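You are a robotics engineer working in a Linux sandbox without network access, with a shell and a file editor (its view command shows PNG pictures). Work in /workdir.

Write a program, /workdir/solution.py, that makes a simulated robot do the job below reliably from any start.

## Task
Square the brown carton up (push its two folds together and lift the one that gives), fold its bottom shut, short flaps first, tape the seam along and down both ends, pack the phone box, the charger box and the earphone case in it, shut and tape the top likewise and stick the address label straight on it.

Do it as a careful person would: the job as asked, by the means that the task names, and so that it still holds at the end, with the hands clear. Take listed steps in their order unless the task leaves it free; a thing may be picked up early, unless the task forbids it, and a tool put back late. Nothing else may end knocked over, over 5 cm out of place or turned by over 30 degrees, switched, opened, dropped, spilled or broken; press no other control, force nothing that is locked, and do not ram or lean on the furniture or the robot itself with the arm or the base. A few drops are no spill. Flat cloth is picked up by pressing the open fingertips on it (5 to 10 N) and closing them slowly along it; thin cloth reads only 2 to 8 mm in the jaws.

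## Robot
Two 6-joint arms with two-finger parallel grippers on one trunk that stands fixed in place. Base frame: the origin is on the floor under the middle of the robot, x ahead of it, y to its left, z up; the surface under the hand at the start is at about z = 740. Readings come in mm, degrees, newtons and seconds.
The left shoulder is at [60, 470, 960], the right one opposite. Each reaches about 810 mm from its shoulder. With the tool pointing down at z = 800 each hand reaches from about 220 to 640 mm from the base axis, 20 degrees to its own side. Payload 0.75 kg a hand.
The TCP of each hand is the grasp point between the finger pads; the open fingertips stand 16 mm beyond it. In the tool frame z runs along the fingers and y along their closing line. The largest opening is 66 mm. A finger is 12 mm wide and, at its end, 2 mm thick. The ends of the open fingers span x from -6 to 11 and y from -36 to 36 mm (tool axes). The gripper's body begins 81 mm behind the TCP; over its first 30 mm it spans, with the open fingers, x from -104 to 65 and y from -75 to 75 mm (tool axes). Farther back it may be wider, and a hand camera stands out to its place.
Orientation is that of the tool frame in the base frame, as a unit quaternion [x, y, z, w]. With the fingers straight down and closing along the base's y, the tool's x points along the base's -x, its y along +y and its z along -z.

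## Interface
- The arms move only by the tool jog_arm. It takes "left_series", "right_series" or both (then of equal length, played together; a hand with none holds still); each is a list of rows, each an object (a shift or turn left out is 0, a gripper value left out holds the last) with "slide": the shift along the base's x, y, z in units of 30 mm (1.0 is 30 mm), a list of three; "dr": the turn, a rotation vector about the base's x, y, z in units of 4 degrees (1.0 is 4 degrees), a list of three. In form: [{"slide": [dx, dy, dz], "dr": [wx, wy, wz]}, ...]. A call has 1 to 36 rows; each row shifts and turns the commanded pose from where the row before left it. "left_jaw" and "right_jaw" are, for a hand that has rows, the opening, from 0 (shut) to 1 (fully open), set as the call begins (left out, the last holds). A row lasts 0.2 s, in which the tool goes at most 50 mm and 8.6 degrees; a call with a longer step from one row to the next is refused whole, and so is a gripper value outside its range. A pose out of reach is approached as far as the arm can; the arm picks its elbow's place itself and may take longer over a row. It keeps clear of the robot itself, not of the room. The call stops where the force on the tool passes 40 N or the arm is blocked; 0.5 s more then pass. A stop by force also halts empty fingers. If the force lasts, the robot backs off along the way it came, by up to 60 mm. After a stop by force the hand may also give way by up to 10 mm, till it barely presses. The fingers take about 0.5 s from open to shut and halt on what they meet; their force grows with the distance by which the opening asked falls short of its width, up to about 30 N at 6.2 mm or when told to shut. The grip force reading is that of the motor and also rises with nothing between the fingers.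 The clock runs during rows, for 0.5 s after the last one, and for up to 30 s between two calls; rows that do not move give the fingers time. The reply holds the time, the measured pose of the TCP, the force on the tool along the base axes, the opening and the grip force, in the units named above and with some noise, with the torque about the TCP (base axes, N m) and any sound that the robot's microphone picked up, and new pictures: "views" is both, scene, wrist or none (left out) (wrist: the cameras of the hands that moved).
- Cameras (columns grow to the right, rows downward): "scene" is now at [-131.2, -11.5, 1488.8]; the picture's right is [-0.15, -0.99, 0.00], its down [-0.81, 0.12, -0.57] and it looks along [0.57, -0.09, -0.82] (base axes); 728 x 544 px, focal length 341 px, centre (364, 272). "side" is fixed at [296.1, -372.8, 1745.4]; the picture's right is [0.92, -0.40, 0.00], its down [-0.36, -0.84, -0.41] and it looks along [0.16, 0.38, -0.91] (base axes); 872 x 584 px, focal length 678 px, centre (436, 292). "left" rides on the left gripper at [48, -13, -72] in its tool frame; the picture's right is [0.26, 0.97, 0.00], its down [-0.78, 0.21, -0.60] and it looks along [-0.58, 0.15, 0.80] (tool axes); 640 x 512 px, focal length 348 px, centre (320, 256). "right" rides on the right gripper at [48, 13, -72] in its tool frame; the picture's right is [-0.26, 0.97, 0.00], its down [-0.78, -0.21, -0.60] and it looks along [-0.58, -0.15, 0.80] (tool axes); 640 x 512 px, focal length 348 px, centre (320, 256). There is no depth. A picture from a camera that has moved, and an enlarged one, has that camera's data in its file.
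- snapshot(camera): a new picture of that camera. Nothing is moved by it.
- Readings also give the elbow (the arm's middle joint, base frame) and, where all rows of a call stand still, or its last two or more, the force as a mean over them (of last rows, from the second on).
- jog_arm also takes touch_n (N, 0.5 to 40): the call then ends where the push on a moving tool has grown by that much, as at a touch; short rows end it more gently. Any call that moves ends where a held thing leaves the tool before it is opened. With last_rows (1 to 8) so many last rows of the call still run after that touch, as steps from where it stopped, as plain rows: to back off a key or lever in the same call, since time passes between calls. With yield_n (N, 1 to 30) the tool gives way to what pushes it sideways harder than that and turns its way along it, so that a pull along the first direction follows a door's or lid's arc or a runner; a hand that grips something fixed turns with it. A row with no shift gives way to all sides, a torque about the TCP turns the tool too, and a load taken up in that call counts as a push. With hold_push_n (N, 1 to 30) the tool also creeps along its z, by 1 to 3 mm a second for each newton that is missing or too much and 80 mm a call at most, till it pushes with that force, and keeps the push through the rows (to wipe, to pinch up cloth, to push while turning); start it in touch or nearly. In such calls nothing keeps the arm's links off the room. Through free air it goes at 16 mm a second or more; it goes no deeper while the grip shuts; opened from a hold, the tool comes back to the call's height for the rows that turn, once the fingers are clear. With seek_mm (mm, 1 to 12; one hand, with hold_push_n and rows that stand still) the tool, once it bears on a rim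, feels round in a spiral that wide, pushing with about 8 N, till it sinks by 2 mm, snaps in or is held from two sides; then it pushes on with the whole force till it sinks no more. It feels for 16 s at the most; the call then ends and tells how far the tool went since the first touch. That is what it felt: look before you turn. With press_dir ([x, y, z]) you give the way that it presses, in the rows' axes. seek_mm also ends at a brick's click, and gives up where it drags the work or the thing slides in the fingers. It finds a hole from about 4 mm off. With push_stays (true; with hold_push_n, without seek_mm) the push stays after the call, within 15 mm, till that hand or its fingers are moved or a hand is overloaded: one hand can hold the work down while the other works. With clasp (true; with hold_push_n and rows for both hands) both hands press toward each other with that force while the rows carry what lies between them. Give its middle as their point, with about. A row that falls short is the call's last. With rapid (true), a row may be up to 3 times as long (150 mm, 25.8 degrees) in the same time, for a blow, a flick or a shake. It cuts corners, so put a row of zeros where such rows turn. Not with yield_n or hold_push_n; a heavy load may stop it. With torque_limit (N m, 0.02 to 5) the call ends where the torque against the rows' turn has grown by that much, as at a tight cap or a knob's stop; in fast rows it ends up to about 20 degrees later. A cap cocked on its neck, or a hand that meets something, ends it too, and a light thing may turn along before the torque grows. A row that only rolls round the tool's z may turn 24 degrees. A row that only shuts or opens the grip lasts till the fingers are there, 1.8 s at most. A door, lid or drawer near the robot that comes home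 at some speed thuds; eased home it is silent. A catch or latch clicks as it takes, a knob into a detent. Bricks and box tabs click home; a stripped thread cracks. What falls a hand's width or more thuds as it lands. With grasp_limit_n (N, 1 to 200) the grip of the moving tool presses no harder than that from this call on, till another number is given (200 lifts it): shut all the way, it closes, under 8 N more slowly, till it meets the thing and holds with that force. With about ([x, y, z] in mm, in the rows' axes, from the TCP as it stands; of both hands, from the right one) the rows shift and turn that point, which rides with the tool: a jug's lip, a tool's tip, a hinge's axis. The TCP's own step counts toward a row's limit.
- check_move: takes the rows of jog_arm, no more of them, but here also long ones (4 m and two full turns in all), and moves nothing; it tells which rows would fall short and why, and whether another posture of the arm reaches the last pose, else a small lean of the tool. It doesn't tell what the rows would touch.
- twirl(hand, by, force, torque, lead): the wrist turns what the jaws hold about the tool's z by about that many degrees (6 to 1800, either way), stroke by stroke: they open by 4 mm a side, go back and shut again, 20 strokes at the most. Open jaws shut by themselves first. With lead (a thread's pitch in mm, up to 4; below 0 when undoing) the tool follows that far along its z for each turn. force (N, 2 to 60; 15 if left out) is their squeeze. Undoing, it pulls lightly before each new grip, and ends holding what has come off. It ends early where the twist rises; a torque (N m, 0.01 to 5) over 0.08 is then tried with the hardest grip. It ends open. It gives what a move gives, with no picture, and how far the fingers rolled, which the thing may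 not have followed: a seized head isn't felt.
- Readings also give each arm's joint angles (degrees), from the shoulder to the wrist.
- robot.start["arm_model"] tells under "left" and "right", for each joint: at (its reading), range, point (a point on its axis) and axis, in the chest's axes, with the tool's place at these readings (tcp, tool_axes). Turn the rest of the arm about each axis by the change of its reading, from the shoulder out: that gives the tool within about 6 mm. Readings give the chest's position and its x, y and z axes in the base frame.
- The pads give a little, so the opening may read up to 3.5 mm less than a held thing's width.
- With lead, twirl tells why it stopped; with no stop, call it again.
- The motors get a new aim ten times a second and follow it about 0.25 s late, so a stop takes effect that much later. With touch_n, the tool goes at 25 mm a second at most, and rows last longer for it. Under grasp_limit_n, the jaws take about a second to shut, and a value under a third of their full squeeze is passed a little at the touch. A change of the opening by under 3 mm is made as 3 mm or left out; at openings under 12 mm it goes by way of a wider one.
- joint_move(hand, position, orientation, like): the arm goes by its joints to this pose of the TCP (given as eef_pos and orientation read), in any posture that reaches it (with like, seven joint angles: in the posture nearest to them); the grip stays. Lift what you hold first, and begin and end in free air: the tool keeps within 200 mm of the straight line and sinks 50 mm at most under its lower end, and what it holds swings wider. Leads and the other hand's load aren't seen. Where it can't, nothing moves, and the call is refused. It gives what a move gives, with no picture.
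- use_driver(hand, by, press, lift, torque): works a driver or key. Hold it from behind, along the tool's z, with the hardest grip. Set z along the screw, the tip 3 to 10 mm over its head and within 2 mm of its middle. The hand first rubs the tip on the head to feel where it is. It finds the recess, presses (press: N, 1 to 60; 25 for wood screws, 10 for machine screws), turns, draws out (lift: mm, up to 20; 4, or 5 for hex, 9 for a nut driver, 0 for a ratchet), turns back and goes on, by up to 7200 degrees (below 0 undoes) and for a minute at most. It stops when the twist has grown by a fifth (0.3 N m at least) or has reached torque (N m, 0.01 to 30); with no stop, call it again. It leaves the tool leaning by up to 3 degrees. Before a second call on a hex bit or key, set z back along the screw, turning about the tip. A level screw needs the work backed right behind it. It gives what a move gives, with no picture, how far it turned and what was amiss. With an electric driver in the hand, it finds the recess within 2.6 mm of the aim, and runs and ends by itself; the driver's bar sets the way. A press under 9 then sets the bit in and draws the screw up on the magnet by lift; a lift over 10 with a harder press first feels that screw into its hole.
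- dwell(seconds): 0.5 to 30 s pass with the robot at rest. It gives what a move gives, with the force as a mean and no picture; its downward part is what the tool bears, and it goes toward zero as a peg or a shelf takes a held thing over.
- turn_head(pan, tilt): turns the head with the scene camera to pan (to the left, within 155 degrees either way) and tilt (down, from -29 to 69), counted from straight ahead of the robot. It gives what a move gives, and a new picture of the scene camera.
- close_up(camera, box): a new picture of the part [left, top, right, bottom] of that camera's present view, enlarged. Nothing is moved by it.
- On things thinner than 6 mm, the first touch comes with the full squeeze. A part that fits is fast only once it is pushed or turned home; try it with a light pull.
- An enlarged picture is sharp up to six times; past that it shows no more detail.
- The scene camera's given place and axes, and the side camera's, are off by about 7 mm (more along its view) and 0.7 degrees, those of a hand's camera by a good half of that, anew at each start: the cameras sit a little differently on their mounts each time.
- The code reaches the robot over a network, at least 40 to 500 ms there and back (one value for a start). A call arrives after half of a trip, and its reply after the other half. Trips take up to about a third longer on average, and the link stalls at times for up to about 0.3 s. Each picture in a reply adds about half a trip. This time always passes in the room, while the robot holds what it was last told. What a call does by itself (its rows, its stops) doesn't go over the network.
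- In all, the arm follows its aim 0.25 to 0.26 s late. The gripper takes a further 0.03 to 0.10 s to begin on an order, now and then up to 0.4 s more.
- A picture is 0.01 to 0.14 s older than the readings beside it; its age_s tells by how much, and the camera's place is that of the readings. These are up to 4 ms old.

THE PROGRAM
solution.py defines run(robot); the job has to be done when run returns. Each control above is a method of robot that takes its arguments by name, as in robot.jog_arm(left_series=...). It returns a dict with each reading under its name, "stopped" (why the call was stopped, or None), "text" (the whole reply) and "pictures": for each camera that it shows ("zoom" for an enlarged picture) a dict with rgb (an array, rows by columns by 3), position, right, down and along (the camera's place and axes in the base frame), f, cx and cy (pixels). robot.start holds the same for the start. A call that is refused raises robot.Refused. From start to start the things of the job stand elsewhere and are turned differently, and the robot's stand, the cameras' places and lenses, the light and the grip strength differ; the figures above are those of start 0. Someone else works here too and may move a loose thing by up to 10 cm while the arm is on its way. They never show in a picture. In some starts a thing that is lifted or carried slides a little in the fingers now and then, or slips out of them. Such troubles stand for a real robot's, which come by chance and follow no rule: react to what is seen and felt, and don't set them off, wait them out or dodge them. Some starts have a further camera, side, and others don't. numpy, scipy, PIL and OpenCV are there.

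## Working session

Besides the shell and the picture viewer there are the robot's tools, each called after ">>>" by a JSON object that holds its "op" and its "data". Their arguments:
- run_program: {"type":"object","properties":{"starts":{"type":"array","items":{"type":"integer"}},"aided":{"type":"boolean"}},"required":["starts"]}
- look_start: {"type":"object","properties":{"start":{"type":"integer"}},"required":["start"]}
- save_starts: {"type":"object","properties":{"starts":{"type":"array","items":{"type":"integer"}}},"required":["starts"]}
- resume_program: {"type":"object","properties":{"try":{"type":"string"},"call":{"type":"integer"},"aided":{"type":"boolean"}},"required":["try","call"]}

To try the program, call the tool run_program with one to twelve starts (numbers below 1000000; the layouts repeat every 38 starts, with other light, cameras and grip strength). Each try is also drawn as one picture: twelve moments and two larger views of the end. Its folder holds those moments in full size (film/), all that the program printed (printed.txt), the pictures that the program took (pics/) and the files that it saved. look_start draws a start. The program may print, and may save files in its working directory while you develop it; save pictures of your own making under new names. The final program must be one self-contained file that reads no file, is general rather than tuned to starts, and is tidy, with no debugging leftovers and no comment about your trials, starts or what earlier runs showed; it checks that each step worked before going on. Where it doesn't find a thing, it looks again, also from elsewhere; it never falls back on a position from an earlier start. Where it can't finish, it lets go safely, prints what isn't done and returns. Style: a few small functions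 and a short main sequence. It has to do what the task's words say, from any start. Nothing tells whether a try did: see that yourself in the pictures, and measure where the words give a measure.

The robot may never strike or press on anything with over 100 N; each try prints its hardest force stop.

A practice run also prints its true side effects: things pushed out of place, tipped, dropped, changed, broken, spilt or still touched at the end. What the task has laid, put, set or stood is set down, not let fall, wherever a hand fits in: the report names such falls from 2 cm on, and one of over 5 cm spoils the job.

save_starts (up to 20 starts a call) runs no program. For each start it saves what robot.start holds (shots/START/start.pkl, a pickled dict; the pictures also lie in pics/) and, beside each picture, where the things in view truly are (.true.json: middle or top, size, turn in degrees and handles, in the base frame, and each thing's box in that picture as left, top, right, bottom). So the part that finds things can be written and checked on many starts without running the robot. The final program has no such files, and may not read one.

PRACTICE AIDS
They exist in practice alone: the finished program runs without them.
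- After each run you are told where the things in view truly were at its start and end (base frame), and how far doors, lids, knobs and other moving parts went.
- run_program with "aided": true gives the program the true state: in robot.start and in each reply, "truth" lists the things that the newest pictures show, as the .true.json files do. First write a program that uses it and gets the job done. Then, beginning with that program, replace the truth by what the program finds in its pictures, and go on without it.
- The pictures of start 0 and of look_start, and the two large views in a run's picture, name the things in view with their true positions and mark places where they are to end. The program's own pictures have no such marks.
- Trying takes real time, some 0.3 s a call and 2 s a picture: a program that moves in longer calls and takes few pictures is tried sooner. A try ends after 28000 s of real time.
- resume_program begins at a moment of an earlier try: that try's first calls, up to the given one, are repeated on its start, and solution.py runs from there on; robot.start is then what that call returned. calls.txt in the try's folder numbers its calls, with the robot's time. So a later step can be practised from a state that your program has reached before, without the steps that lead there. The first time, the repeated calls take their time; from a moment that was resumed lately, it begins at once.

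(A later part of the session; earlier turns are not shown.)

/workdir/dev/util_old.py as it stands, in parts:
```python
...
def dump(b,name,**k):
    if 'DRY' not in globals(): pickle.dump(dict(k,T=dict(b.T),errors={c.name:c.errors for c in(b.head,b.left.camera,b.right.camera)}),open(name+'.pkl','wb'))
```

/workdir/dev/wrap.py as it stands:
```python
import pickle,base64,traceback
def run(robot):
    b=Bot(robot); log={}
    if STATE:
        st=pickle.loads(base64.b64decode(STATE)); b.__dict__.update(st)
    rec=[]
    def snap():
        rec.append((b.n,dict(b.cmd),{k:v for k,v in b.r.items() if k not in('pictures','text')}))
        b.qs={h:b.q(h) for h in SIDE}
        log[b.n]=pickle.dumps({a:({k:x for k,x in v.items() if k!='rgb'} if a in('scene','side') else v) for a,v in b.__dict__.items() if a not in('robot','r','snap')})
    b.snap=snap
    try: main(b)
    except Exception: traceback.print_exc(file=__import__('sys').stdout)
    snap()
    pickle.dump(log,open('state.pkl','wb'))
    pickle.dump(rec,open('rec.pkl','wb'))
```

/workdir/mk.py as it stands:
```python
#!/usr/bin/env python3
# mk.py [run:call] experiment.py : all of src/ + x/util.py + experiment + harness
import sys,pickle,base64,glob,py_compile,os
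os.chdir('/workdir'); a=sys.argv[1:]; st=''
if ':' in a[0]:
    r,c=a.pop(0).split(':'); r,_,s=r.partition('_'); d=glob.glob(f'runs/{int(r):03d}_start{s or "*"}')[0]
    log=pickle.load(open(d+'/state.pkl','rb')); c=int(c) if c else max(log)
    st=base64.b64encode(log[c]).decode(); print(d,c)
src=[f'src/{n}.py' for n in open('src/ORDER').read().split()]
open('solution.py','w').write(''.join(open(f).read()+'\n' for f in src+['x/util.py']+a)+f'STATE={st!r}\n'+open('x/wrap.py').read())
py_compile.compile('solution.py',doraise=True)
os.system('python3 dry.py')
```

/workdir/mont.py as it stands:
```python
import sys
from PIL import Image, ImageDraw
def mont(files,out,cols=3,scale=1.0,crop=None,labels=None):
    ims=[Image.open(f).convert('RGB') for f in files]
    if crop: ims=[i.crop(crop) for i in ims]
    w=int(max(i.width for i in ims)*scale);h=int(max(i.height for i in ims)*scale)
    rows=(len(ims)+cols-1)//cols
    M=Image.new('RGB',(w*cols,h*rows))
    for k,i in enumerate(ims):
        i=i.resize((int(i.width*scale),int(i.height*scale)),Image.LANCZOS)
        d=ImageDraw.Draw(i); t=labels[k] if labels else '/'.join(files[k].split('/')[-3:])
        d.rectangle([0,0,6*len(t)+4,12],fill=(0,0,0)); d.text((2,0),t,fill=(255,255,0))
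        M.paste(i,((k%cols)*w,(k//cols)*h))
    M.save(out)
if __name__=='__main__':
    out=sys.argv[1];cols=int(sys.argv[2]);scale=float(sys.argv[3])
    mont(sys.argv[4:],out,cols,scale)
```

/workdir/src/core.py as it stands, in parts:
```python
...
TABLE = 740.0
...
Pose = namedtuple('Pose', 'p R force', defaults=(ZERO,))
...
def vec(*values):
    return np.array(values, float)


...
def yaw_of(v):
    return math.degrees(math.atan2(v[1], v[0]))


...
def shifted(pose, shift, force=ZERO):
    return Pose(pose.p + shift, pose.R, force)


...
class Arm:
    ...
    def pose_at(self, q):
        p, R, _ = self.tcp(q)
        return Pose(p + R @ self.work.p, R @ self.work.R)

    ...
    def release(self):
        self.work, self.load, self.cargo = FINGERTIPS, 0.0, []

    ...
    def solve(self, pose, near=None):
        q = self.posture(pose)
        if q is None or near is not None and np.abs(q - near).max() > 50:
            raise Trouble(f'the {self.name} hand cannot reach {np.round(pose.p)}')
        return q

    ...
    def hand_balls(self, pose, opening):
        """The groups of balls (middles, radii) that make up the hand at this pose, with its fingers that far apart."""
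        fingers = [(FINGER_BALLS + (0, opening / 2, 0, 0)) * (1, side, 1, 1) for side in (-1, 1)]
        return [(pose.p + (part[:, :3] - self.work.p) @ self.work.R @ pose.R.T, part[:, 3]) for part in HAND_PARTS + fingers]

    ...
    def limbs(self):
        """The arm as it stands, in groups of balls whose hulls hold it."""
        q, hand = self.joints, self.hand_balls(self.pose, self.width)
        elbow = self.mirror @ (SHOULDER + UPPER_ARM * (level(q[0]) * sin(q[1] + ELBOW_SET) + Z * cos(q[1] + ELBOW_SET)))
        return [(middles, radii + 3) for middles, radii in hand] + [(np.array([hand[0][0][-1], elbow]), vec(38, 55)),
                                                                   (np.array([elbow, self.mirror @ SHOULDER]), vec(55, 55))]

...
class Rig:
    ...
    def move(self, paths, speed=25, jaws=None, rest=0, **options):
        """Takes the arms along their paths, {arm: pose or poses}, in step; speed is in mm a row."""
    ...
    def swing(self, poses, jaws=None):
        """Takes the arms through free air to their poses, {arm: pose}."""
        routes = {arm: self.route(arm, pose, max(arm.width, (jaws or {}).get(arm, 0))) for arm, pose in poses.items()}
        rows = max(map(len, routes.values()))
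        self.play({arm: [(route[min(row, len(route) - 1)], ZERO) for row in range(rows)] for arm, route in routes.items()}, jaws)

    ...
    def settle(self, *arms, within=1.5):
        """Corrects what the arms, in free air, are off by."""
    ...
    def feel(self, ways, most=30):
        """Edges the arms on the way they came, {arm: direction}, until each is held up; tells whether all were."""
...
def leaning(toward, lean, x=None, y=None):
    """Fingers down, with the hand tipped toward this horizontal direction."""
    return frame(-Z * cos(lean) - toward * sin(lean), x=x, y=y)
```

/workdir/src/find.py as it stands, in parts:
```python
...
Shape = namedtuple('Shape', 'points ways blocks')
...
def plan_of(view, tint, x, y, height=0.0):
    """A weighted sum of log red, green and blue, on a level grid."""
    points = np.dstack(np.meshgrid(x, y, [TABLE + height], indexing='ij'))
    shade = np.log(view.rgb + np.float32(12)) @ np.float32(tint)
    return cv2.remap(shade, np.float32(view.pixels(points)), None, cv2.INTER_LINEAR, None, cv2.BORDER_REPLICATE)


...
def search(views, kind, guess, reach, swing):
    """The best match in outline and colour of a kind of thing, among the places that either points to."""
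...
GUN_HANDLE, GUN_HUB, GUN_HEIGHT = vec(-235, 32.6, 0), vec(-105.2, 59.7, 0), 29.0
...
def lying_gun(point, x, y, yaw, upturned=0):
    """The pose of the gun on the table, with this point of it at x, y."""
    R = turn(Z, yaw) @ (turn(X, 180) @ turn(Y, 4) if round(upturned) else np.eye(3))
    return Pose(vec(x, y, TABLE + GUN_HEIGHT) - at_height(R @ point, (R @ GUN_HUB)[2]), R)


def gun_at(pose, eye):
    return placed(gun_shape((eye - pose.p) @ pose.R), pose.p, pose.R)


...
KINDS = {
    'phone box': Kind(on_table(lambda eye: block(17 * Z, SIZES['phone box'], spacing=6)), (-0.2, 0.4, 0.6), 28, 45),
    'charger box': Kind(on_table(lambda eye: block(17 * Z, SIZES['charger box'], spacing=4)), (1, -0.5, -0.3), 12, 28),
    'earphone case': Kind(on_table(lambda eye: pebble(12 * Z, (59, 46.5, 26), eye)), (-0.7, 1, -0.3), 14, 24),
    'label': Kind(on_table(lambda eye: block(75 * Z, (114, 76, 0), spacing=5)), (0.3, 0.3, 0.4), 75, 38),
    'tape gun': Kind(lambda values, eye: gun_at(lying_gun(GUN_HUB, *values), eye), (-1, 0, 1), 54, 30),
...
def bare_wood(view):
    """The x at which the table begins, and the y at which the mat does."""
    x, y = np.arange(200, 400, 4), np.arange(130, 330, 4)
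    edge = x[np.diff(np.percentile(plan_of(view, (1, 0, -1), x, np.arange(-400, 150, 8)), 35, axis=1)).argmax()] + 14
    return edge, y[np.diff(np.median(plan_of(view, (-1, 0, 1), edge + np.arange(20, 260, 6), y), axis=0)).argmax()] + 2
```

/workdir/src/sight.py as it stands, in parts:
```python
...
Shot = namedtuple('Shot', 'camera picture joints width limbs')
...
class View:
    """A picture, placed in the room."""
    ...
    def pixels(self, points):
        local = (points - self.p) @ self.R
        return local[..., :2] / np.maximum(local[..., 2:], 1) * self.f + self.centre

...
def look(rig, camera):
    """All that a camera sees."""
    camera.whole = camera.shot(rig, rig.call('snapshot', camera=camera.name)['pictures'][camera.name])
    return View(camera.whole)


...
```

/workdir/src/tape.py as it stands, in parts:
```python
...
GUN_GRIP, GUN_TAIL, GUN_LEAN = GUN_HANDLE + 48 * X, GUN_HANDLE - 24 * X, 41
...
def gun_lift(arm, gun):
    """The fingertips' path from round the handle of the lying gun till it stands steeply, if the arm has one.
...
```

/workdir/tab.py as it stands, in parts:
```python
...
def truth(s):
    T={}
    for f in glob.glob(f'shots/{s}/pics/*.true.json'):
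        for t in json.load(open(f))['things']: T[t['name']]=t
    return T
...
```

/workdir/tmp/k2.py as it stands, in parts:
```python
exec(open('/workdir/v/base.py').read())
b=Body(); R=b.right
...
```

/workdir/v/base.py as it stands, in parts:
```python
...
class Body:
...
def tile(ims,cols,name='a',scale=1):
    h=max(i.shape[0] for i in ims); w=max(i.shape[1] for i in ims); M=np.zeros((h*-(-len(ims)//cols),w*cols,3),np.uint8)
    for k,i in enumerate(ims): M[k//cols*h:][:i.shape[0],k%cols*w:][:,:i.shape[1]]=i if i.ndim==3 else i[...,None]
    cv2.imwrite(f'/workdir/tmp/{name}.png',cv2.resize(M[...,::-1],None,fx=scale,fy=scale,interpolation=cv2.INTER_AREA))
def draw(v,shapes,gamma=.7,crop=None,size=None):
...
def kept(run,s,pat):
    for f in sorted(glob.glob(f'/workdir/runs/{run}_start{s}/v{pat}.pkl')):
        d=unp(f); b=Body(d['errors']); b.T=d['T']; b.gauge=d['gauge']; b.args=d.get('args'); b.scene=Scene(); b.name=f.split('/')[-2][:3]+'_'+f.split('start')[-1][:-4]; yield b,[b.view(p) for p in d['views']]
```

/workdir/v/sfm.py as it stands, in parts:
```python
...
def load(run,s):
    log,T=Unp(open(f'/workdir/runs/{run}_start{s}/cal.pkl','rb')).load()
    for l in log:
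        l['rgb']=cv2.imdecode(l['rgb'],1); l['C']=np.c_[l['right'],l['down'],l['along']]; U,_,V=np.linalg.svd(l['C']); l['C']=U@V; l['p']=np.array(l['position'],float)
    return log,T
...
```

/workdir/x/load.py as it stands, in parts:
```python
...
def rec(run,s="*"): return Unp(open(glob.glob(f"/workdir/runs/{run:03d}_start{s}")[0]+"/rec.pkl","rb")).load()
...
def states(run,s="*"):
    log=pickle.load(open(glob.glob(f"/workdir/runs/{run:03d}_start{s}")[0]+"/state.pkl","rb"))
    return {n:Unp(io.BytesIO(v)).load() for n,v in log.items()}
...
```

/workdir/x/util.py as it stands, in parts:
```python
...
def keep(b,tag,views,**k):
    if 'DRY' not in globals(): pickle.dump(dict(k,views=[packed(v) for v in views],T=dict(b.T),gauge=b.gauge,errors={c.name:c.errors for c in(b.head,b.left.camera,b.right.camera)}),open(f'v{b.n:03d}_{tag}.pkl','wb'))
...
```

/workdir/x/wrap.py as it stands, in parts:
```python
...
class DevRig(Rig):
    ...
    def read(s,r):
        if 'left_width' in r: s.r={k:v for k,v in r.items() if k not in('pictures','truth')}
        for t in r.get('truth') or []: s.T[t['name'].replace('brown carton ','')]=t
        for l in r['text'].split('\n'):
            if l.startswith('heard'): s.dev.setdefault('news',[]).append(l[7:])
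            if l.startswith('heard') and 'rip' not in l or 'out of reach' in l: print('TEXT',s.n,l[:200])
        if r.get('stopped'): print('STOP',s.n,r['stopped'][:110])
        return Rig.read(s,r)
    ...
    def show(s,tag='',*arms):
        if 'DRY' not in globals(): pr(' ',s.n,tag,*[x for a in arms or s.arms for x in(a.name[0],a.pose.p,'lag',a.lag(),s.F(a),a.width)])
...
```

```bash
cd /workdir && ls runs/129_start1 runs/129_start1/film runs/129_start1/pics | head -60; cat runs/129_start1/calls.txt | tail -8; cat x/load.py; cat z.sh
```

```text
runs/129_start1:
calls.txt
film
film.png
log.txt
pics
printed.txt
rec.pkl
solution.py
state.pkl
v248_ctape.pkl
v262_ctape.pkl

runs/129_start1/film:
00_0s.png
01_28s.png
02_64s.png
03_97s.png
04_137s.png
05_183s.png
06_232s.png
07_301s.png
08_407s.png
09_522s.png
10_646s.png
11_764s.png

runs/129_start1/pics:
288_zoom.json
288_zoom.png
290_right.json
290_right.png
303_zoom.json
303_zoom.png
305_right.json
305_right.png
264 752.2 s jog_arm
265 753.3 s jog_arm
266 754.4 s jog_arm
267 755.5 s jog_arm
268 757.0 s jog_arm
269 758.0 s jog_arm
270 760.0 s jog_arm
271 764.2 s jog_arm
import sys,pickle,io,glob,types,numpy as np
G={'__name__':'sol','DRY':1}
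exec(''.join(open(f'/workdir/src/{n}.py').read()+'\n' for n in open('/workdir/src/ORDER').read().split())+open('/workdir/x/util.py').read()+'STATE=""\n'+open('/workdir/x/wrap.py').read(),G)
globals().update({k:v for k,v in G.items() if k!='__name__'})
def rec(run,s="*"): return Unp(open(glob.glob(f"/workdir/runs/{run:03d}_start{s}")[0]+"/rec.pkl","rb")).load()
sys.modules['<run_path>']=types.ModuleType('<run_path>')
def states(run,s="*"):
    log=pickle.load(open(glob.glob(f"/workdir/runs/{run:03d}_start{s}")[0]+"/state.pkl","rb"))
    return {n:Unp(io.BytesIO(v)).load() for n,v in log.items()}
def jac(a,q):
    t0=a.tcp(q); J=[]
    for i in range(6):
        t=a.tcp(q+0.01*np.eye(6)[i]); J.append(np.r_[(t.p-t0.p)/1000,np.radians(turn_between(t0.R,t.R))]/np.radians(0.01))
    return np.array(J)
#!/bin/bash
# z.sh cols scale [regex] [lastN]: montage of the last run's pictures
cd /workdir; d=${RUN:-$(ls -d runs/* | tail -1)}; rm -f tmp/a.png
f=$(ls $d/pics/*.png 2>/dev/null | grep -E "${3:-zoom}" | grep -v /000_ | tail -n ${4:-100})
[ -z "$f" ] && f=$(ls $d/film/*.png | tail -n 3)
python3 mont.py tmp/a.png $1 $2 $f
```

View /workdir/runs/129_start1/film.png

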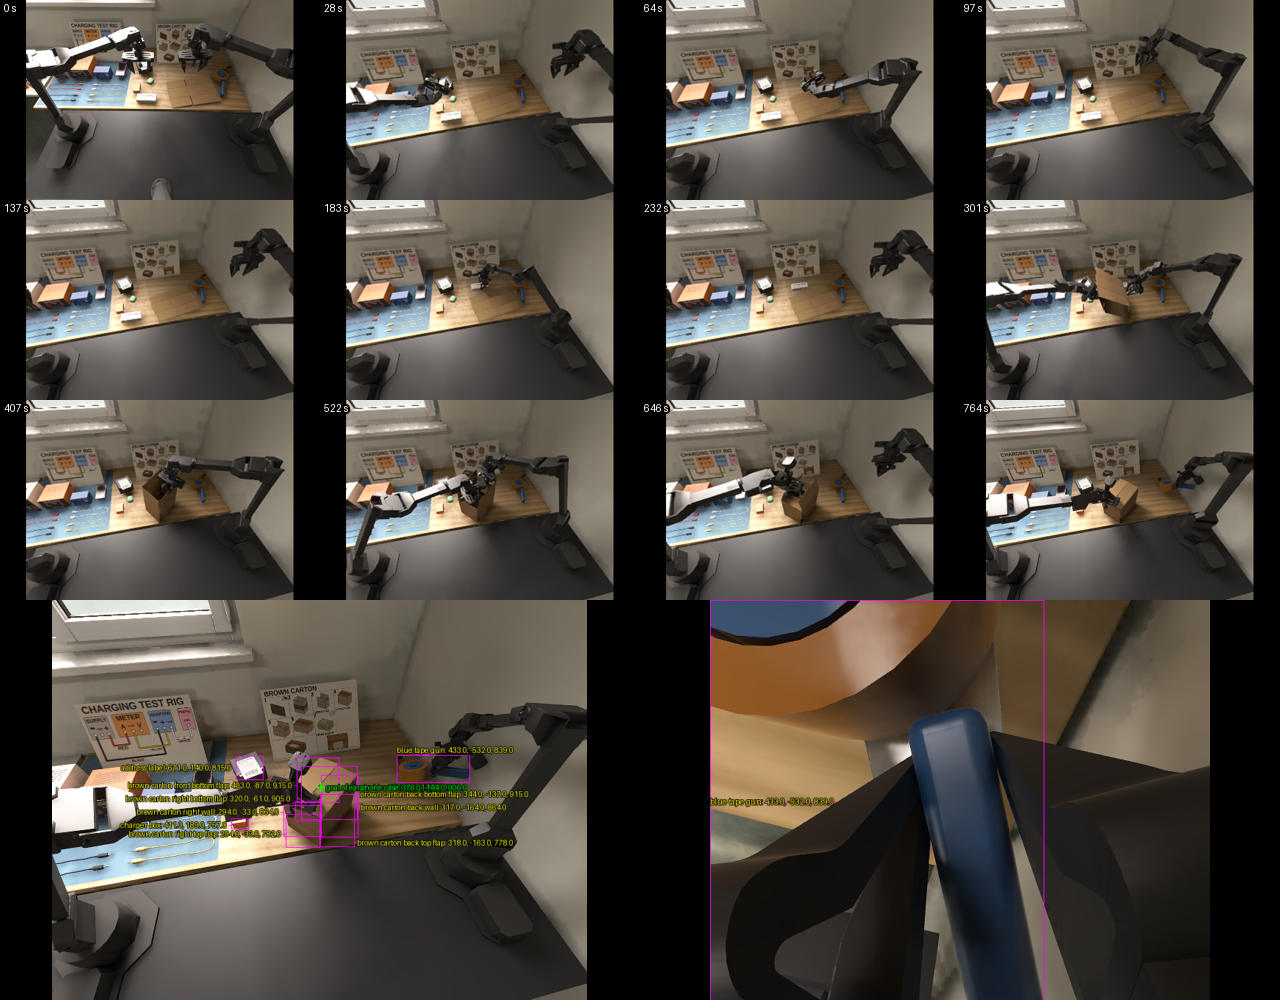

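```bash
cd /workdir && cat > tmp/w1.py <<'E'
exec(open('x/load.py').read())
S=states(129); k=max(S); s=S[k]; a=s['right']
print(k,a.joints)
for m,r in a.limbs(): print(np.round(m[np.argmin(m[:,1]-r)]), np.round((m[:,1]-r).min()))
g=S[270]['scene'].gun_home; print(g.p,yaw_of(g.R[:,0]))
g=S[263]['scene'].gun; print(g.p,yaw_of(g.R[:,0]))
for p in gun_lift(S[263]['right'],g):
    q=S[263]['right'].solve(p); print(np.round(p.p),np.round(q),min((m[:,1]-r).min() for m,r in S[263]['right'].hand_balls(p,22)).round())
E
python3 tmp/w1.py; python3 mont.py tmp/a.png 1 2 runs/129_start1/film/11_764s.png
```

```text
271 [-18.7  12.9 114.7   6.9  52.5 126.3]
[ 433. -632.  937.] -651.0
[ 429. -564.  953.] -581.0
[ 335. -633.  966.] -660.0
[ 372. -556.  905.] -565.0
[ 405. -612.  901.] -621.0
[ 404. -586. 1056.] -624.0
[ 179. -510. 1239.] -565.0
[ 612.1 -565.3  769. ] -17.51790536311969
[ 613.5 -562.5  769. ] 7.17050353480036
[ 432. -552.  752.] [-20.  22. 136. 109.  14.  46.] -637.0
[ 420. -573.  786.] [-27.  15. 135.  74.  19.  71.] -662.0
[ 413. -591.  816.] [-28.  11. 127.  31.  31. 108.] -680.0
[ 413. -606.  844.] [-26.  11. 117.  12.  45. 121.] -690.0
[ 417. -617.  869.] [-23.  13. 108.   1.  59. 126.] -697.0
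[ 425. -621.  890.] [-18.  16.  99.  -8.  70. 127.] -694.0
[ 434. -618.  907.] [-13.  20.  92. -16.  79. 128.] -678.0
[ 443. -610.  918.] [ -8.  23.  87. -24.  87. 128.] -651.0
```

View /workdir/tmp/a.png

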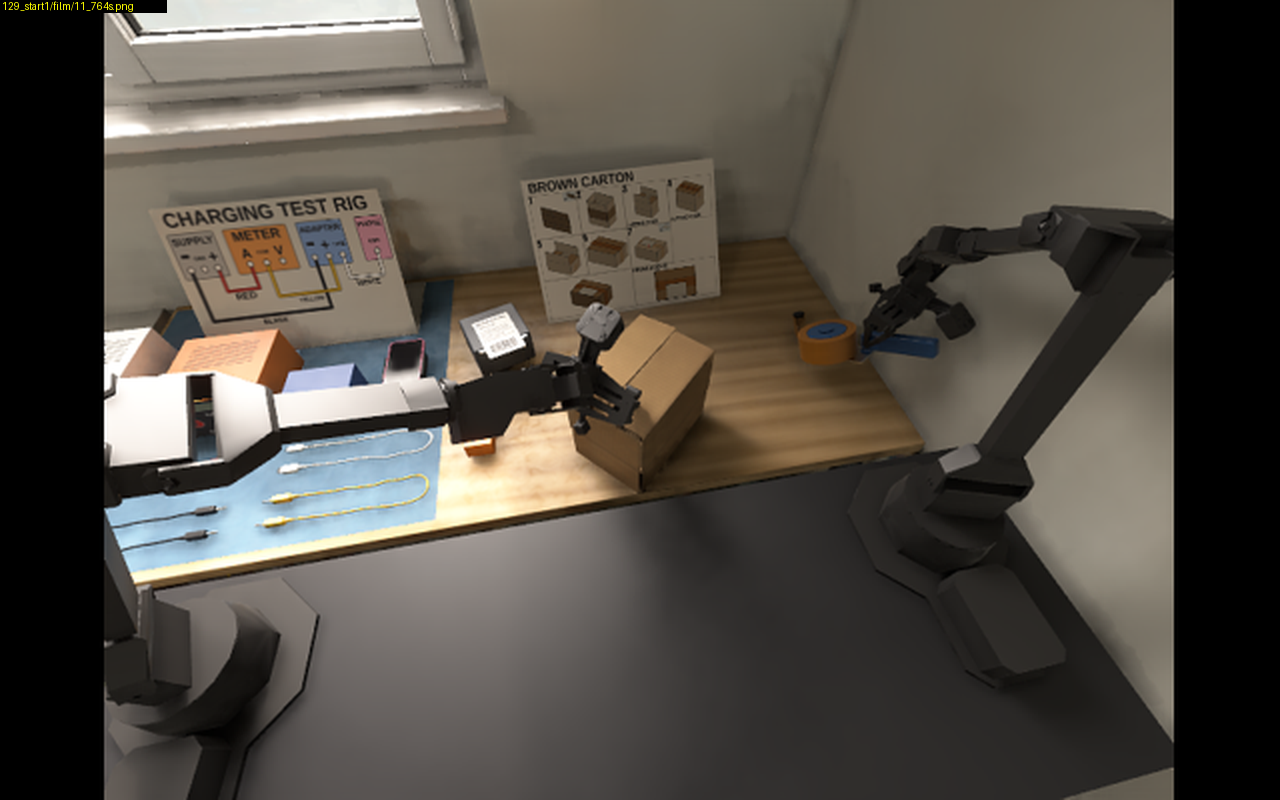

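```bash
cd /workdir && cat v/base.py | head -60; ls shots/1 shots/1/pics; cat x/fake.py; cat dry.py; cat dryall.sh
```

```text
exec(open('/workdir/x/load.py').read())
import json,time
np.set_printoptions(precision=2)
class Body:
    def __init__(s,errors=None):
        s.left,s.right=s.arms=Arm('left'),Arm('right'); s.head=Camera('scene'); s.cams={c.name:c for c in(s.head,s.left.camera,s.right.camera)}
        for a in s.arms: a.joints=a.goal=np.zeros(6); a.width=66
        for k,e in (errors or {}).items():
            s.cams[k].errors=e
            if s.cams[k].arm: s.cams[k].arm.offsets=e[6:]
    def view(s,p): return View(Shot(s.cams[p['cam']],dict(p,rgb=cv2.imdecode(p['rgb'],1) if p['rgb'].ndim<3 else p['rgb']),p['joints'],p['width'],p.get('limbs',[])))
def unp(f): return Unp(open(f,'rb')).load()
def tile(ims,cols,name='a',scale=1):
    h=max(i.shape[0] for i in ims); w=max(i.shape[1] for i in ims); M=np.zeros((h*-(-len(ims)//cols),w*cols,3),np.uint8)
    for k,i in enumerate(ims): M[k//cols*h:][:i.shape[0],k%cols*w:][:,:i.shape[1]]=i if i.ndim==3 else i[...,None]
    cv2.imwrite(f'/workdir/tmp/{name}.png',cv2.resize(M[...,::-1],None,fx=scale,fy=scale,interpolation=cv2.INTER_AREA))
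def draw(v,shapes,gamma=.7,crop=None,size=None):
    im=(255*(v.rgb/255.)**gamma).astype(np.uint8); k=1; o=np.zeros(2)
    if crop is not None:
        c=v.pixels(crop[0]); h=crop[1]*v.f/norm(crop[0]-v.p); k=size/2/h; o=size/2-k*c
        im=cv2.warpAffine(im,np.c_[np.eye(2)*k,o],(size,size),flags=cv2.INTER_CUBIC)
    for sh,col in zip(shapes,[(255,0,0),(0,255,255),(255,0,255),(0,255,0),(255,255,0),(0,0,255)]*3):
        if not isinstance(sh,Shape): sh=sh[0](sh[1],v.p)
        for u in v.pixels(sh.points[in_sight(v,sh)])*k+o:
            if abs(u).max()<3000: cv2.circle(im,tuple((u*16).round().astype(int)),16,col,-1,cv2.LINE_AA,4)
    return im
def survey_of(run,s):
    d=unp(f'/workdir/runs/{run}_start{s}/cal.pkl'); b=Body(d['errors']); return b,[b.view(p) for p in d['survey']],d['T']

def kept(run,s,pat):
    for f in sorted(glob.glob(f'/workdir/runs/{run}_start{s}/v{pat}.pkl')):
        d=unp(f); b=Body(d['errors']); b.T=d['T']; b.gauge=d['gauge']; b.args=d.get('args'); b.scene=Scene(); b.name=f.split('/')[-2][:3]+'_'+f.split('start')[-1][:-4]; yield b,[b.view(p) for p in d['views']]
shots/1:
pics
start.pkl

shots/1/pics:
000_left.json
000_left.png
000_left.true.json
000_right.json
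000_right.png
000_right.true.json
000_scene.json
000_scene.png
000_scene.true.json
000_side.json
000_side.png
000_side.true.json
W={}
def stub(f): G[f.__name__[1:]]=f
@stub
def _calibrate(b): pass
@stub
def _survey(b): b.retire(); b.scene=W['scene']
@stub
def _find(b,k,near=None):
    if k in W: b.scene.note(k,(*W[k].centre[:2],yaw_of(W[k].along)+90*(W[k].size[0]<W[k].size[1])))
@stub
def _find_fallen_gun(b): b.retire(); return b.scene.gun
@stub
def _confirm(*a): return True
@hook
def _put_down(old,b,k,grip): W[k]=grip.good; old(b,k,grip)
@hook
def _drag_paths(old,arm,stops): W['flat']=stops[-1]; return old(arm,stops)
@stub
def _find_flat(b):
    if 'flat' in W: b.scene.note_tube(*(W['flat'][0]-75*W['flat'][1])[:2],yaw_of(W['flat'][1]),2)
@stub
def _find_tube(b): t=b.scene.tube._replace(opening=92); b.scene.note_tube(*roof_of(t)[:2],yaw_of(t.along),92)
@stub
def _lies_in_carton(b,k): list(views_of(b,b.scene.box.top-40*Z,180)); return True
@stub
def _find_box(b,box,*a,**k): b.scene.note_box(box); return box
@stub
def _sight_gun(b):
    if W.get('work') is not b.right.work: b.right.hold(slipped(b.right.pose,vec(0,float(os.environ.get('DROOP',0)),0,0,0,0)),5,GUN_BALLS); W['work']=b.right.work
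@hook
def _Stroke(old,*a):
    s=old(*a); go=s.go
    s.place=lambda: (lambda p:p+X*20*(-2<p[2]<10 and p[0]<0)-Z*10*(p[0]>118))((s.rig.right.pose.p-s.origin)@s.axes)
    s.go=lambda *st:(go(*st),['rip'])[1]
    return s
@stub
def _tape_marks(v,p,a): return np.ones(len(p))
@stub
def _label_on(b,box): return True
G['pr']=lambda *a:None
for k,v in STEPS.items():
    if getattr(v,'__name__','') in G: STEPS[k]=G[v.__name__]
@hook
def _clear_the_way(old,b):
    old(b); c=Clearing(b,b.scene); u=c.untidiness(b.scene.goods)
    if u: warn['untidy']=[(k[:4],'zone' if gap(g,c.in_use)<-2 else 'pack') for k,g in b.scene.goods.items() if gap(g,c.in_use)<-2 or not c.packable(k,b.scene.goods)]
#!/usr/bin/env python3
"""kinematic dry run of solution.py (ideal arms, ideal perception): dry.py [layouts]"""
import sys,io,contextlib,pickle,os,traceback
os.chdir('/workdir'); sys.path.insert(0,'.'); from tab import truth
G={'__name__':'sol','DRY':True}; exec(compile(open('solution.py').read(),'solution.py','exec'),G); globals().update({k:v for k,v in G.items() if k[0]!='_'})
exec(open('x/fake.py').read())
play=Rig.play; warn={}
def fake(s,tracks,jaws=None,**k):
    for arm,t in tracks.items():
        Q=np.array([q for q,f in t])
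        if Q[:,4].min()<11 or Q[:,2].min()<44 or abs(Q[:,[3,5]]).max()>163:
            f=sys._getframe()
            while f.f_code.co_name in('fake','play','move','swing','reach','grip','settle','feel','retire','go','roll','leave'): f=f.f_back
            warn.setdefault(f'{arm.name[0]} {f.f_code.co_name}',f'{Q[:,2].min():.0f}/{Q[:,4].min():.0f}/{abs(Q[:,[3,5]]).max():.0f}')
    play(s,tracks,jaws,**k)
    for arm in s.arms: arm.joints=arm.goal
    for arm,w in (jaws or {}).items():
        arm.width=min(w,66); f=sys._getframe()
        while f and f.f_code.co_name not in('take','grip_gun','take_label'): f=f.f_back
        if f and not w: arm.width=f.f_locals.get('width',21 if 'gun' in f.f_code.co_name else 0)
Rig.play=fake
for n in map(int,sys.argv[1:] or [25]):
    d=pickle.load(open(f'shots/{n}/start.pkl','rb')); T={k.replace('brown carton ',''):v for k,v in truth(n).items()}; warn.clear()
    if 'back wall' not in T: c=T['brown carton']; T['back wall']={'axis':level(c['yaw']-90),'centre':tv(c['centre'])+150*level(c['yaw'])}
    if 'GUN' in os.environ or 'blue tape gun' not in T:
        u=np.random.default_rng(n+int(os.environ.get('GUN',0))).uniform; T['blue tape gun']={'centre':[u(440,600),u(-590,-410),769],'yaw':u(-24,24)}; warn['gun']=np.round([*T['blue tape gun']['centre'][:2],T['blue tape gun']['yaw']])
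    W.clear(); W['scene']=true_scene(T)
    class Fake:
        class Refused(Exception): pass
        start=d
        def __getattr__(s,n): return lambda **k: dict(stopped=None,text='',pictures=dict(d['pictures'],zoom=d['pictures']['scene']))
    try: run(Fake()); r='ok'
    except Exception as e: r=repr(e)+' '+' < '.join(f'{f.name}:{f.lineno}' for f in traceback.extract_tb(e.__traceback__)[:2:-1] if f.name not in('<lambda>','steps_of'))
    print('dry',n,r,DEV[0].n,*[f'({k} {v})' for k,v in warn.items()],flush=True)
#!/bin/bash
cd /workdir; (python3 dry.py $(seq 0 2 37) > tmp/d0.txt &  python3 dry.py $(seq 1 2 37) > tmp/d1.txt; wait); cat tmp/d0.txt tmp/d1.txt | sort -k2 -n | grep -E "${1:-untidy|Trouble|Error}" | cut -c1-260; echo done
```

```bash
cd /workdir && cat > v/wall.py <<'E'
exec(open('/workdir/v/base.py').read())
sys.path.insert(0,'/workdir'); from tab import truth
ims=[]
x=np.arange(150,900,4); y=np.arange(-1000,-380,4)
for n in range(38):
    d=pickle.load(open(f'/workdir/shots/{n}/start.pkl','rb')); b=Body(); p=d['pictures']['scene']
    v=View(Shot(b.head,p,None,None,[]))
    P=np.dstack(np.meshgrid(x,y,[TABLE],indexing='ij')); im=cv2.remap(v.rgb,np.float32(v.pixels(P)),None,cv2.INTER_LINEAR)[::-1,::-1].copy()
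    im=(255*(im/255.)**.6).astype(np.uint8)
    for yy in(-600,-700,-800): im[:8,len(y)-1-(yy-y[0])//4]=(255,0,0); im[-8:,len(y)-1-(yy-y[0])//4]=(255,0,0)
    g=truth(n).get('blue tape gun'); cv2.putText(im,f"{n} {g['centre'][1]:.0f}" if g else str(n),(2,22),0,.45,(255,255,0),1)
    ims.append(im)
tile(ims,8)
E
python3 v/wall.py
```

```text
(no output)
```

View /workdir/tmp/a.png

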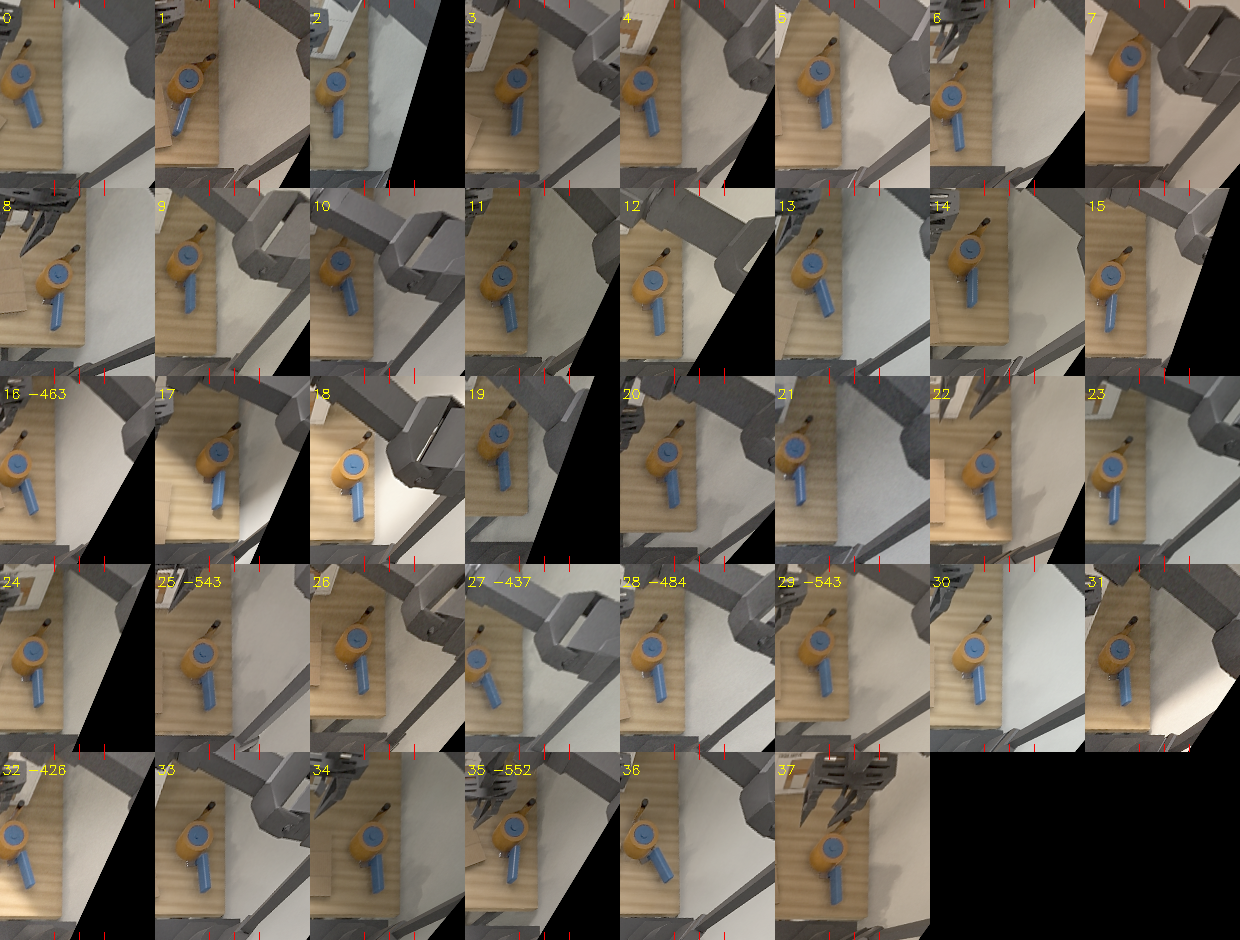

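```bash
cd /workdir; grep "==" runs/127_start1/log.txt; cat > x/w1.py <<'E'
def main(b):
    if 'DRY' in globals(): return
    keep(b,'whole',[look(b,b.head)])
    h=b.right
    for x,z in((400,900),(520,950)):
        b.swing({h:Pose(vec(x,-600,z),leaning(Y,50,x=Y))},jaws={h:0}); b.settle(h)
        b.move({h:shifted(h.target,-6*Y)})
        print(b.feel({h:-Y},most=120)); b.show('wall',h)
        b.move({h:shifted(h.target,60*Y)})
E
./mk.py 127_1:$(grep "== .* square" runs/127_start1/log.txt | cut -d' ' -f2) x/w1.py
```

```text
== 0 calibrate the arms 0s
== 49 find the things 102s
== 57 square the carton up 115s
== 154 shut and tape its bottom 416s
dry 25 ok 57
runs/127_start1 57
```

>>> {"op": "resume_program", "data": {"try": "127_start1", "call": 57, "aided": true}}

```text
start 1: the program ran to its end; ended at 189 s after 43 calls; force stops 0; side effects: none; picture: runs/130_start1/film.png
truly, at the start (base frame, mm): brown carton middle [386.0, -165.0, 742.0], turned -80.0 degrees; phone box middle [320.0, 109.0, 757.0], turned -91.0 degrees; brown carton inside top [344.0, -172.0, 818.0], turned -80.0 degrees; charger box middle [411.0, 189.0, 757.0], turned 90.0 degrees; earphone case middle [487.0, 89.0, 752.0], turned 59.0 degrees; address label middle [611.0, 140.0, 815.0], turned -71.0 degrees; brown carton left bottom flap middle [299.0, -144.0, 748.0], turned to 0.0 degrees (shut 90.0, open 0.0); brown carton left wall middle [380.0, -130.0, 748.0], turned to 2.0 degrees (shut 90.0, open 0.0); brown carton front bottom flap middle [301.0, -180.0, 742.0], turned to 0.0 degrees (shut 90.0, open 0.0); brown carton left top flap middle [461.0, -116.0, 748.0], turned to 0.0 degrees (shut 90.0, open 0.0); brown carton front top flap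 middle [471.0, -150.0, 742.0], turned to 0.0 degrees (shut 90.0, open 0.0); brown carton back bottom flap middle [327.0, -327.0, 751.0], turned to 0.0 degrees (shut 90.0, open 0.0); brown carton back wall middle [412.0, -313.0, 751.0], turned to 178.0 degrees (shut 90.0, open 0.0); brown carton back top flap middle [497.0, -298.0, 751.0], turned to 0.0 degrees (shut 90.0, open 0.0); yellow test lead middle [325.0, 386.0, 743.0]; label feeder middle [635.0, 148.0, 777.0], turned -71.0 degrees
truly, at the end (base frame, mm): brown carton middle [386.0, -165.0, 742.0], turned -80.0 degrees; phone box middle [320.0, 109.0, 757.0], turned -91.0 degrees; brown carton inside top [344.0, -172.0, 818.0], turned -80.0 degrees; charger box middle [411.0, 189.0, 757.0], turned 90.0 degrees; earphone case middle [487.0, 89.0, 752.0], turned 59.0 degrees; address label middle [611.0, 140.0, 815.0], turned -71.0 degrees; blue tape gun middle [492.0, -474.0, 769.0], turned -18.0 degrees; yellow banana plug middle [303.0, 533.0, 746.0], turned 0.0 degrees; yellow banana plug middle [347.0, 533.0, 746.0], turned 0.0 degrees; brown carton back top flap middle [497.0, -298.0, 751.0], turned to 0.0 degrees (shut 90.0, open 0.0); white usb plug middle [408.0, 531.0, 744.0], turned 0.0 degrees; brown carton back wall middle [412.0, -313.0, 751.0], turned to 178.0 degrees (shut 90.0, open 0.0); yellow test lead middle [325.0, 386.0, 743.0]; white usb plug middle [452.0, 531.0, 744.0], turned 0.0 degrees; brown carton back bottom flap middle [327.0, -327.0, 751.0], turned to 0.0 degrees (shut 90.0, open 0.0); white test lead middle [430.0, 389.0, 742.0]
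truly, parts that move: brown carton left bottom flap turns from 90 (shut) to 0 (open) degrees: 0 at the start, 0 to 0 on the way, 0 at the end; brown carton left wall turns from 90 (shut) to 0 (open) degrees: 2 at the start, 2 to 2 on the way, 2 at the end; brown carton front bottom flap turns from 90 (shut) to 0 (open) degrees: 0 at the start, 0 to 0 on the way, 0 at the end; brown carton left top flap turns from 90 (shut) to 0 (open) degrees: 0 at the start, 0 to 0 on the way, 0 at the end; brown carton front top flap turns from 90 (shut) to 0 (open) degrees: 0 at the start, 0 to 0 on the way, 0 at the end; brown carton back bottom flap turns from 90 (shut) to 0 (open) degrees: 0 at the start, 0 to 0 on the way, 0 at the end; brown carton back wall turns from 90 (shut) to 0 (open) degrees: 178 at the start, 178 to 178 on the way, 178 at the end; brown carton back top flap turns from 90 (shut) to 0 (open) degrees: 0 at the start, 0 to 0 on the way, 0 at the end
True
  79 wall r [403 -650 900] lag [-3 -7 0] [-6 7 1] 0
True
  99 wall r [522 -649 949] lag [-2 -8 1] [-11 4 -2] 0
```

```bash
cd /workdir && cat > v/wall2.py <<'E'
exec(open('/workdir/v/base.py').read())
def right_edge(v,edge=240):
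    y=np.arange(-820,-560,4); x=edge+np.arange(10,260,6)
    prof=np.median(plan_of(v,(1,0,-1),x,y),axis=0); d=np.diff(prof)
    d2=prof[3:]-prof[:-3]
    return y[d.argmax()]+2, y[d2.argmax()]+6, round(float(d2.max()),2)
for b,vs in kept(130,1,'*whole'): print(right_edge(vs[0]),bare_wood(vs[0]))
for n in range(38):
    d=pickle.load(open(f'/workdir/shots/{n}/start.pkl','rb')); b=Body(); p=d['pictures']['scene']
    v=View(Shot(b.head,p,None,None,[])); E=right_edge(v,max(240,bare_wood(v)[0])); s=f'{n} {E}'
    for run in (121,122,123,124,125,126,127):
        try: R=rec(run,n); S=states(run,n)
        except Exception: continue
        a=S[max(S)]['right']; a.release(); m=[]
        for k,arms in R:
            if k>50: m.append((min((c[:,1]-r).min() for c,r in a.hand_balls(a.pose_at(arms[1][1]),30)).round(),k))
        g=next((st['scene'].gun for k,st in S.items() if st['scene'].gun),None)
        if g: 
            P=gun_lift(a,g); s+=f' [{run}: {min(m)[0]:.0f} lift {P and min(min((c[:,1]-r).min() for c,r in a.hand_balls(p,22)) for p in P).round()}]'
    print(s)
E
python3 v/wall2.py
```

```text
(np.int64(-634), np.int64(-630), 0.37) (np.int64(246), np.int64(172))
0 (np.int64(-634), np.int64(-630), 0.36)
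1 (np.int64(-638), np.int64(-638), 0.39) [127: -600 lift None]
2 (np.int64(-614), np.int64(-614), 0.36) [127: -599 lift None]
3 (np.int64(-570), np.int64(-570), 0.71) [127: -702 lift -722.0]
4 (np.int64(-630), np.int64(-630), 0.37) [121: -599 lift -636.0] [125: -600 lift -634.0]
5 (np.int64(-646), np.int64(-646), 0.34) [127: -651 lift -687.0]
6 (np.int64(-630), np.int64(-630), 0.38)
7 (np.int64(-642), np.int64(-642), 0.39)
8 (np.int64(-590), np.int64(-590), 0.8) [121: -599 lift -744.0] [125: -706 lift -743.0]
9 (np.int64(-626), np.int64(-626), 0.39)
10 (np.int64(-638), np.int64(-638), 0.34)
11 (np.int64(-634), np.int64(-634), 0.35)
12 (np.int64(-630), np.int64(-630), 0.41) [121: -619 lift -662.0] [127: -615 lift -661.0]
13 (np.int64(-650), np.int64(-650), 0.34)
14 (np.int64(-698), np.int64(-698), 0.38)
15 (np.int64(-630), np.int64(-626), 0.39)
16 (np.int64(-606), np.int64(-606), 0.39)
17 (np.int64(-614), np.int64(-614), 0.72)
18 (np.int64(-642), np.int64(-638), 0.41)
19 (np.int64(-634), np.int64(-634), 0.38) [121: -628 lift -662.0] [127: -623 lift -662.0]
20 (np.int64(-578), np.int64(-578), 1.0)
21 (np.int64(-630), np.int64(-630), 0.32)
22 (np.int64(-606), np.int64(-606), 0.89)
23 (np.int64(-626), np.int64(-626), 0.33)
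24 (np.int64(-634), np.int64(-634), 0.38)
25 (np.int64(-578), np.int64(-578), 0.88)
26 (np.int64(-574), np.int64(-574), 1.03)
27 (np.int64(-614), np.int64(-614), 0.33)
28 (np.int64(-642), np.int64(-642), 0.39) [121: -600 lift -654.0] [125: -606 lift -654.0] [127: -608 lift -654.0]
29 (np.int64(-570), np.int64(-570), 0.92)
30 (np.int64(-566), np.int64(-670), 0.39)
31 (np.int64(-642), np.int64(-642), 0.41)
32 (np.int64(-630), np.int64(-630), 0.42)
33 (np.int64(-662), np.int64(-662), 0.38)
34 (np.int64(-630), np.int64(-634), 0.94)
35 (np.int64(-674), np.int64(-674), 0.36) [121: -597 lift -705.0] [125: -664 lift -703.0] [127: -664 lift -704.0]
36 (np.int64(-618), np.int64(-618), 0.37)
37 (np.int64(-606), np.int64(-606), 0.91)
```

```bash
cd /workdir && cat > v/wall3.py <<'E'
exec(open('/workdir/v/base.py').read())
def right_edge(v,edge):
    y=np.arange(-820,-560,4); x=edge+np.arange(10,480,6)
    prof=np.percentile(plan_of(v,(1,0,-1),x,y),65,axis=0); d=prof[2:]-prof[:-2]
    return y[d.argmax()]+4, round(float(d.max()),2)
out={}; ims=[]
for n in range(38):
    d=pickle.load(open(f'/workdir/shots/{n}/start.pkl','rb')); b=Body(); p=d['pictures']['scene']
    v=View(Shot(b.head,p,None,None,[])); E=right_edge(v,max(240,bare_wood(v)[0]))
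    m=search([v],KINDS['tape gun'],vec(520,-500,0),(170,170),50); g=lying_gun(GUN_HUB,*m.values); c=g.p-g.R@vec(141.5,-50.5,0); h=g.p+g.R@GUN_GRIP
    out[n]=dict(centre=list(c),yaw=m.values[2],side=int(E[0])); print(n,E,np.round(c[:2]),round(m.values[2]),round(m.score,2),'grip-edge',round(h[1]-E[0]),'roller-edge',round(g.p[1]-E[0]))
    ims.append(draw(v,[gun_at(g,v.p),Shape(np.array([vec(x,E[0],TABLE) for x in range(240,800,20)]),None,[])],crop=(c,230),size=150))
pickle.dump(out,open('/workdir/tmp/guns.pkl','wb')); tile(ims,8)
E
python3 v/wall3.py
```

```text
0 (np.int64(-632), 0.29) [ 519. -452.] 16 0.23 grip-edge 151 roller-edge 170
1 (np.int64(-636), 0.32) [ 496. -478.] -18 0.22 grip-edge 155 roller-edge 67
2 (np.int64(-616), 0.32) [ 486. -459.] -1 0.19 grip-edge 140 roller-edge 105
3 (np.int64(-676), 0.29) [ 500. -557.] -4 0.17 grip-edge 104 roller-edge 58
4 (np.int64(-628), 0.32) [ 492. -456.] 10 0.22 grip-edge 146 roller-edge 147
5 (np.int64(-648), 0.27) [ 527. -536.] 5 0.21 grip-edge 90 roller-edge 76
6 (np.int64(-632), 0.29) [ 436. -450.] 6 0.28 grip-edge 160 roller-edge 147
7 (np.int64(-644), 0.33) [ 583. -535.] -1 0.19 grip-edge 93 roller-edge 56
8 (np.int64(-724), 0.3) [ 470. -578.] -6 0.17 grip-edge 133 roller-edge 82
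9 (np.int64(-628), 0.3) [ 539. -486.] -1 0.22 grip-edge 125 roller-edge 90
10 (np.int64(-636), 0.29) [ 522. -486.] 12 0.15 grip-edge 123 roller-edge 130
11 (np.int64(-636), 0.3) [ 464. -507.] 9 0.26 grip-edge 104 roller-edge 101
12 (np.int64(-632), 0.3) [ 449. -491.] 5 0.26 grip-edge 120 roller-edge 102
13 (np.int64(-652), 0.25) [ 514. -516.] 17 0.23 grip-edge 106 roller-edge 129
14 (np.int64(-696), 0.31) [ 563. -513.] -1 0.19 grip-edge 166 roller-edge 130
15 (np.int64(-628), 0.33) [ 464. -456.] -5 0.24 grip-edge 158 roller-edge 109
16 (np.int64(-604), 0.34) [ 465. -440.] 17 0.13 grip-edge 134 roller-edge 157
17 (np.int64(-720), 0.31) [ 506. -599.] -5 0.19 grip-edge 107 roller-edge 59
18 (np.int64(-640), 0.35) [ 463. -529.] 3 0.27 grip-edge 91 roller-edge 68
19 (np.int64(-632), 0.29) [ 577. -492.] 5 0.2 grip-edge 118 roller-edge 101
20 (np.int64(-688), 0.28) [ 510. -547.] 5 0.23 grip-edge 120 roller-edge 103
21 (np.int64(-628), 0.21) [ 522. -442.] 3 0.21 grip-edge 166 roller-edge 144
22 (np.int64(-708), 0.33) [ 465. -571.] 5 0.18 grip-edge 115 roller-edge 100
23 (np.int64(-624), 0.23) [ 449. -465.] -2 0.21 grip-edge 142 roller-edge 103
24 (np.int64(-636), 0.32) [ 468. -489.] 3 0.29 grip-edge 126 roller-edge 105
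25 (np.int64(-692), 0.26) [ 457. -548.] 5 0.24 grip-edge 122 roller-edge 106
26 (np.int64(-684), 0.33) [ 516. -544.] 5 0.27 grip-edge 118 roller-edge 102
27 (np.int64(-612), 0.26) [ 446. -422.] 21 0.15 grip-edge 157 roller-edge 192
28 (np.int64(-640), 0.3) [ 483. -490.] 8 0.28 grip-edge 126 roller-edge 119
29 (np.int64(-676), 0.27) [ 505. -536.] 5 0.22 grip-edge 118 roller-edge 102
30 (np.int64(-672), 0.3) [ 479. -532.] 5 0.28 grip-edge 118 roller-edge 101
31 (np.int64(-644), 0.3) [ 475. -497.] 4 0.26 grip-edge 125 roller-edge 107
32 (np.int64(-632), 0.33) [ 485. -425.] 16 0.26 grip-edge 177 roller-edge 199
33 (np.int64(-664), 0.3) [ 481. -528.] 6 0.27 grip-edge 113 roller-edge 99
34 (np.int64(-744), 0.29) [ 479. -602.] 5 0.27 grip-edge 121 roller-edge 103
35 (np.int64(-672), 0.3) [ 515. -545.] -6 0.2 grip-edge 114 roller-edge 62
36 (np.int64(-620), 0.29) [ 492. -470.] 27 0.2 grip-edge 113 roller-edge 170
37 (np.int64(-756), 0.27) [ 433. -581.] 2 0.22 grip-edge 156 roller-edge 130
```

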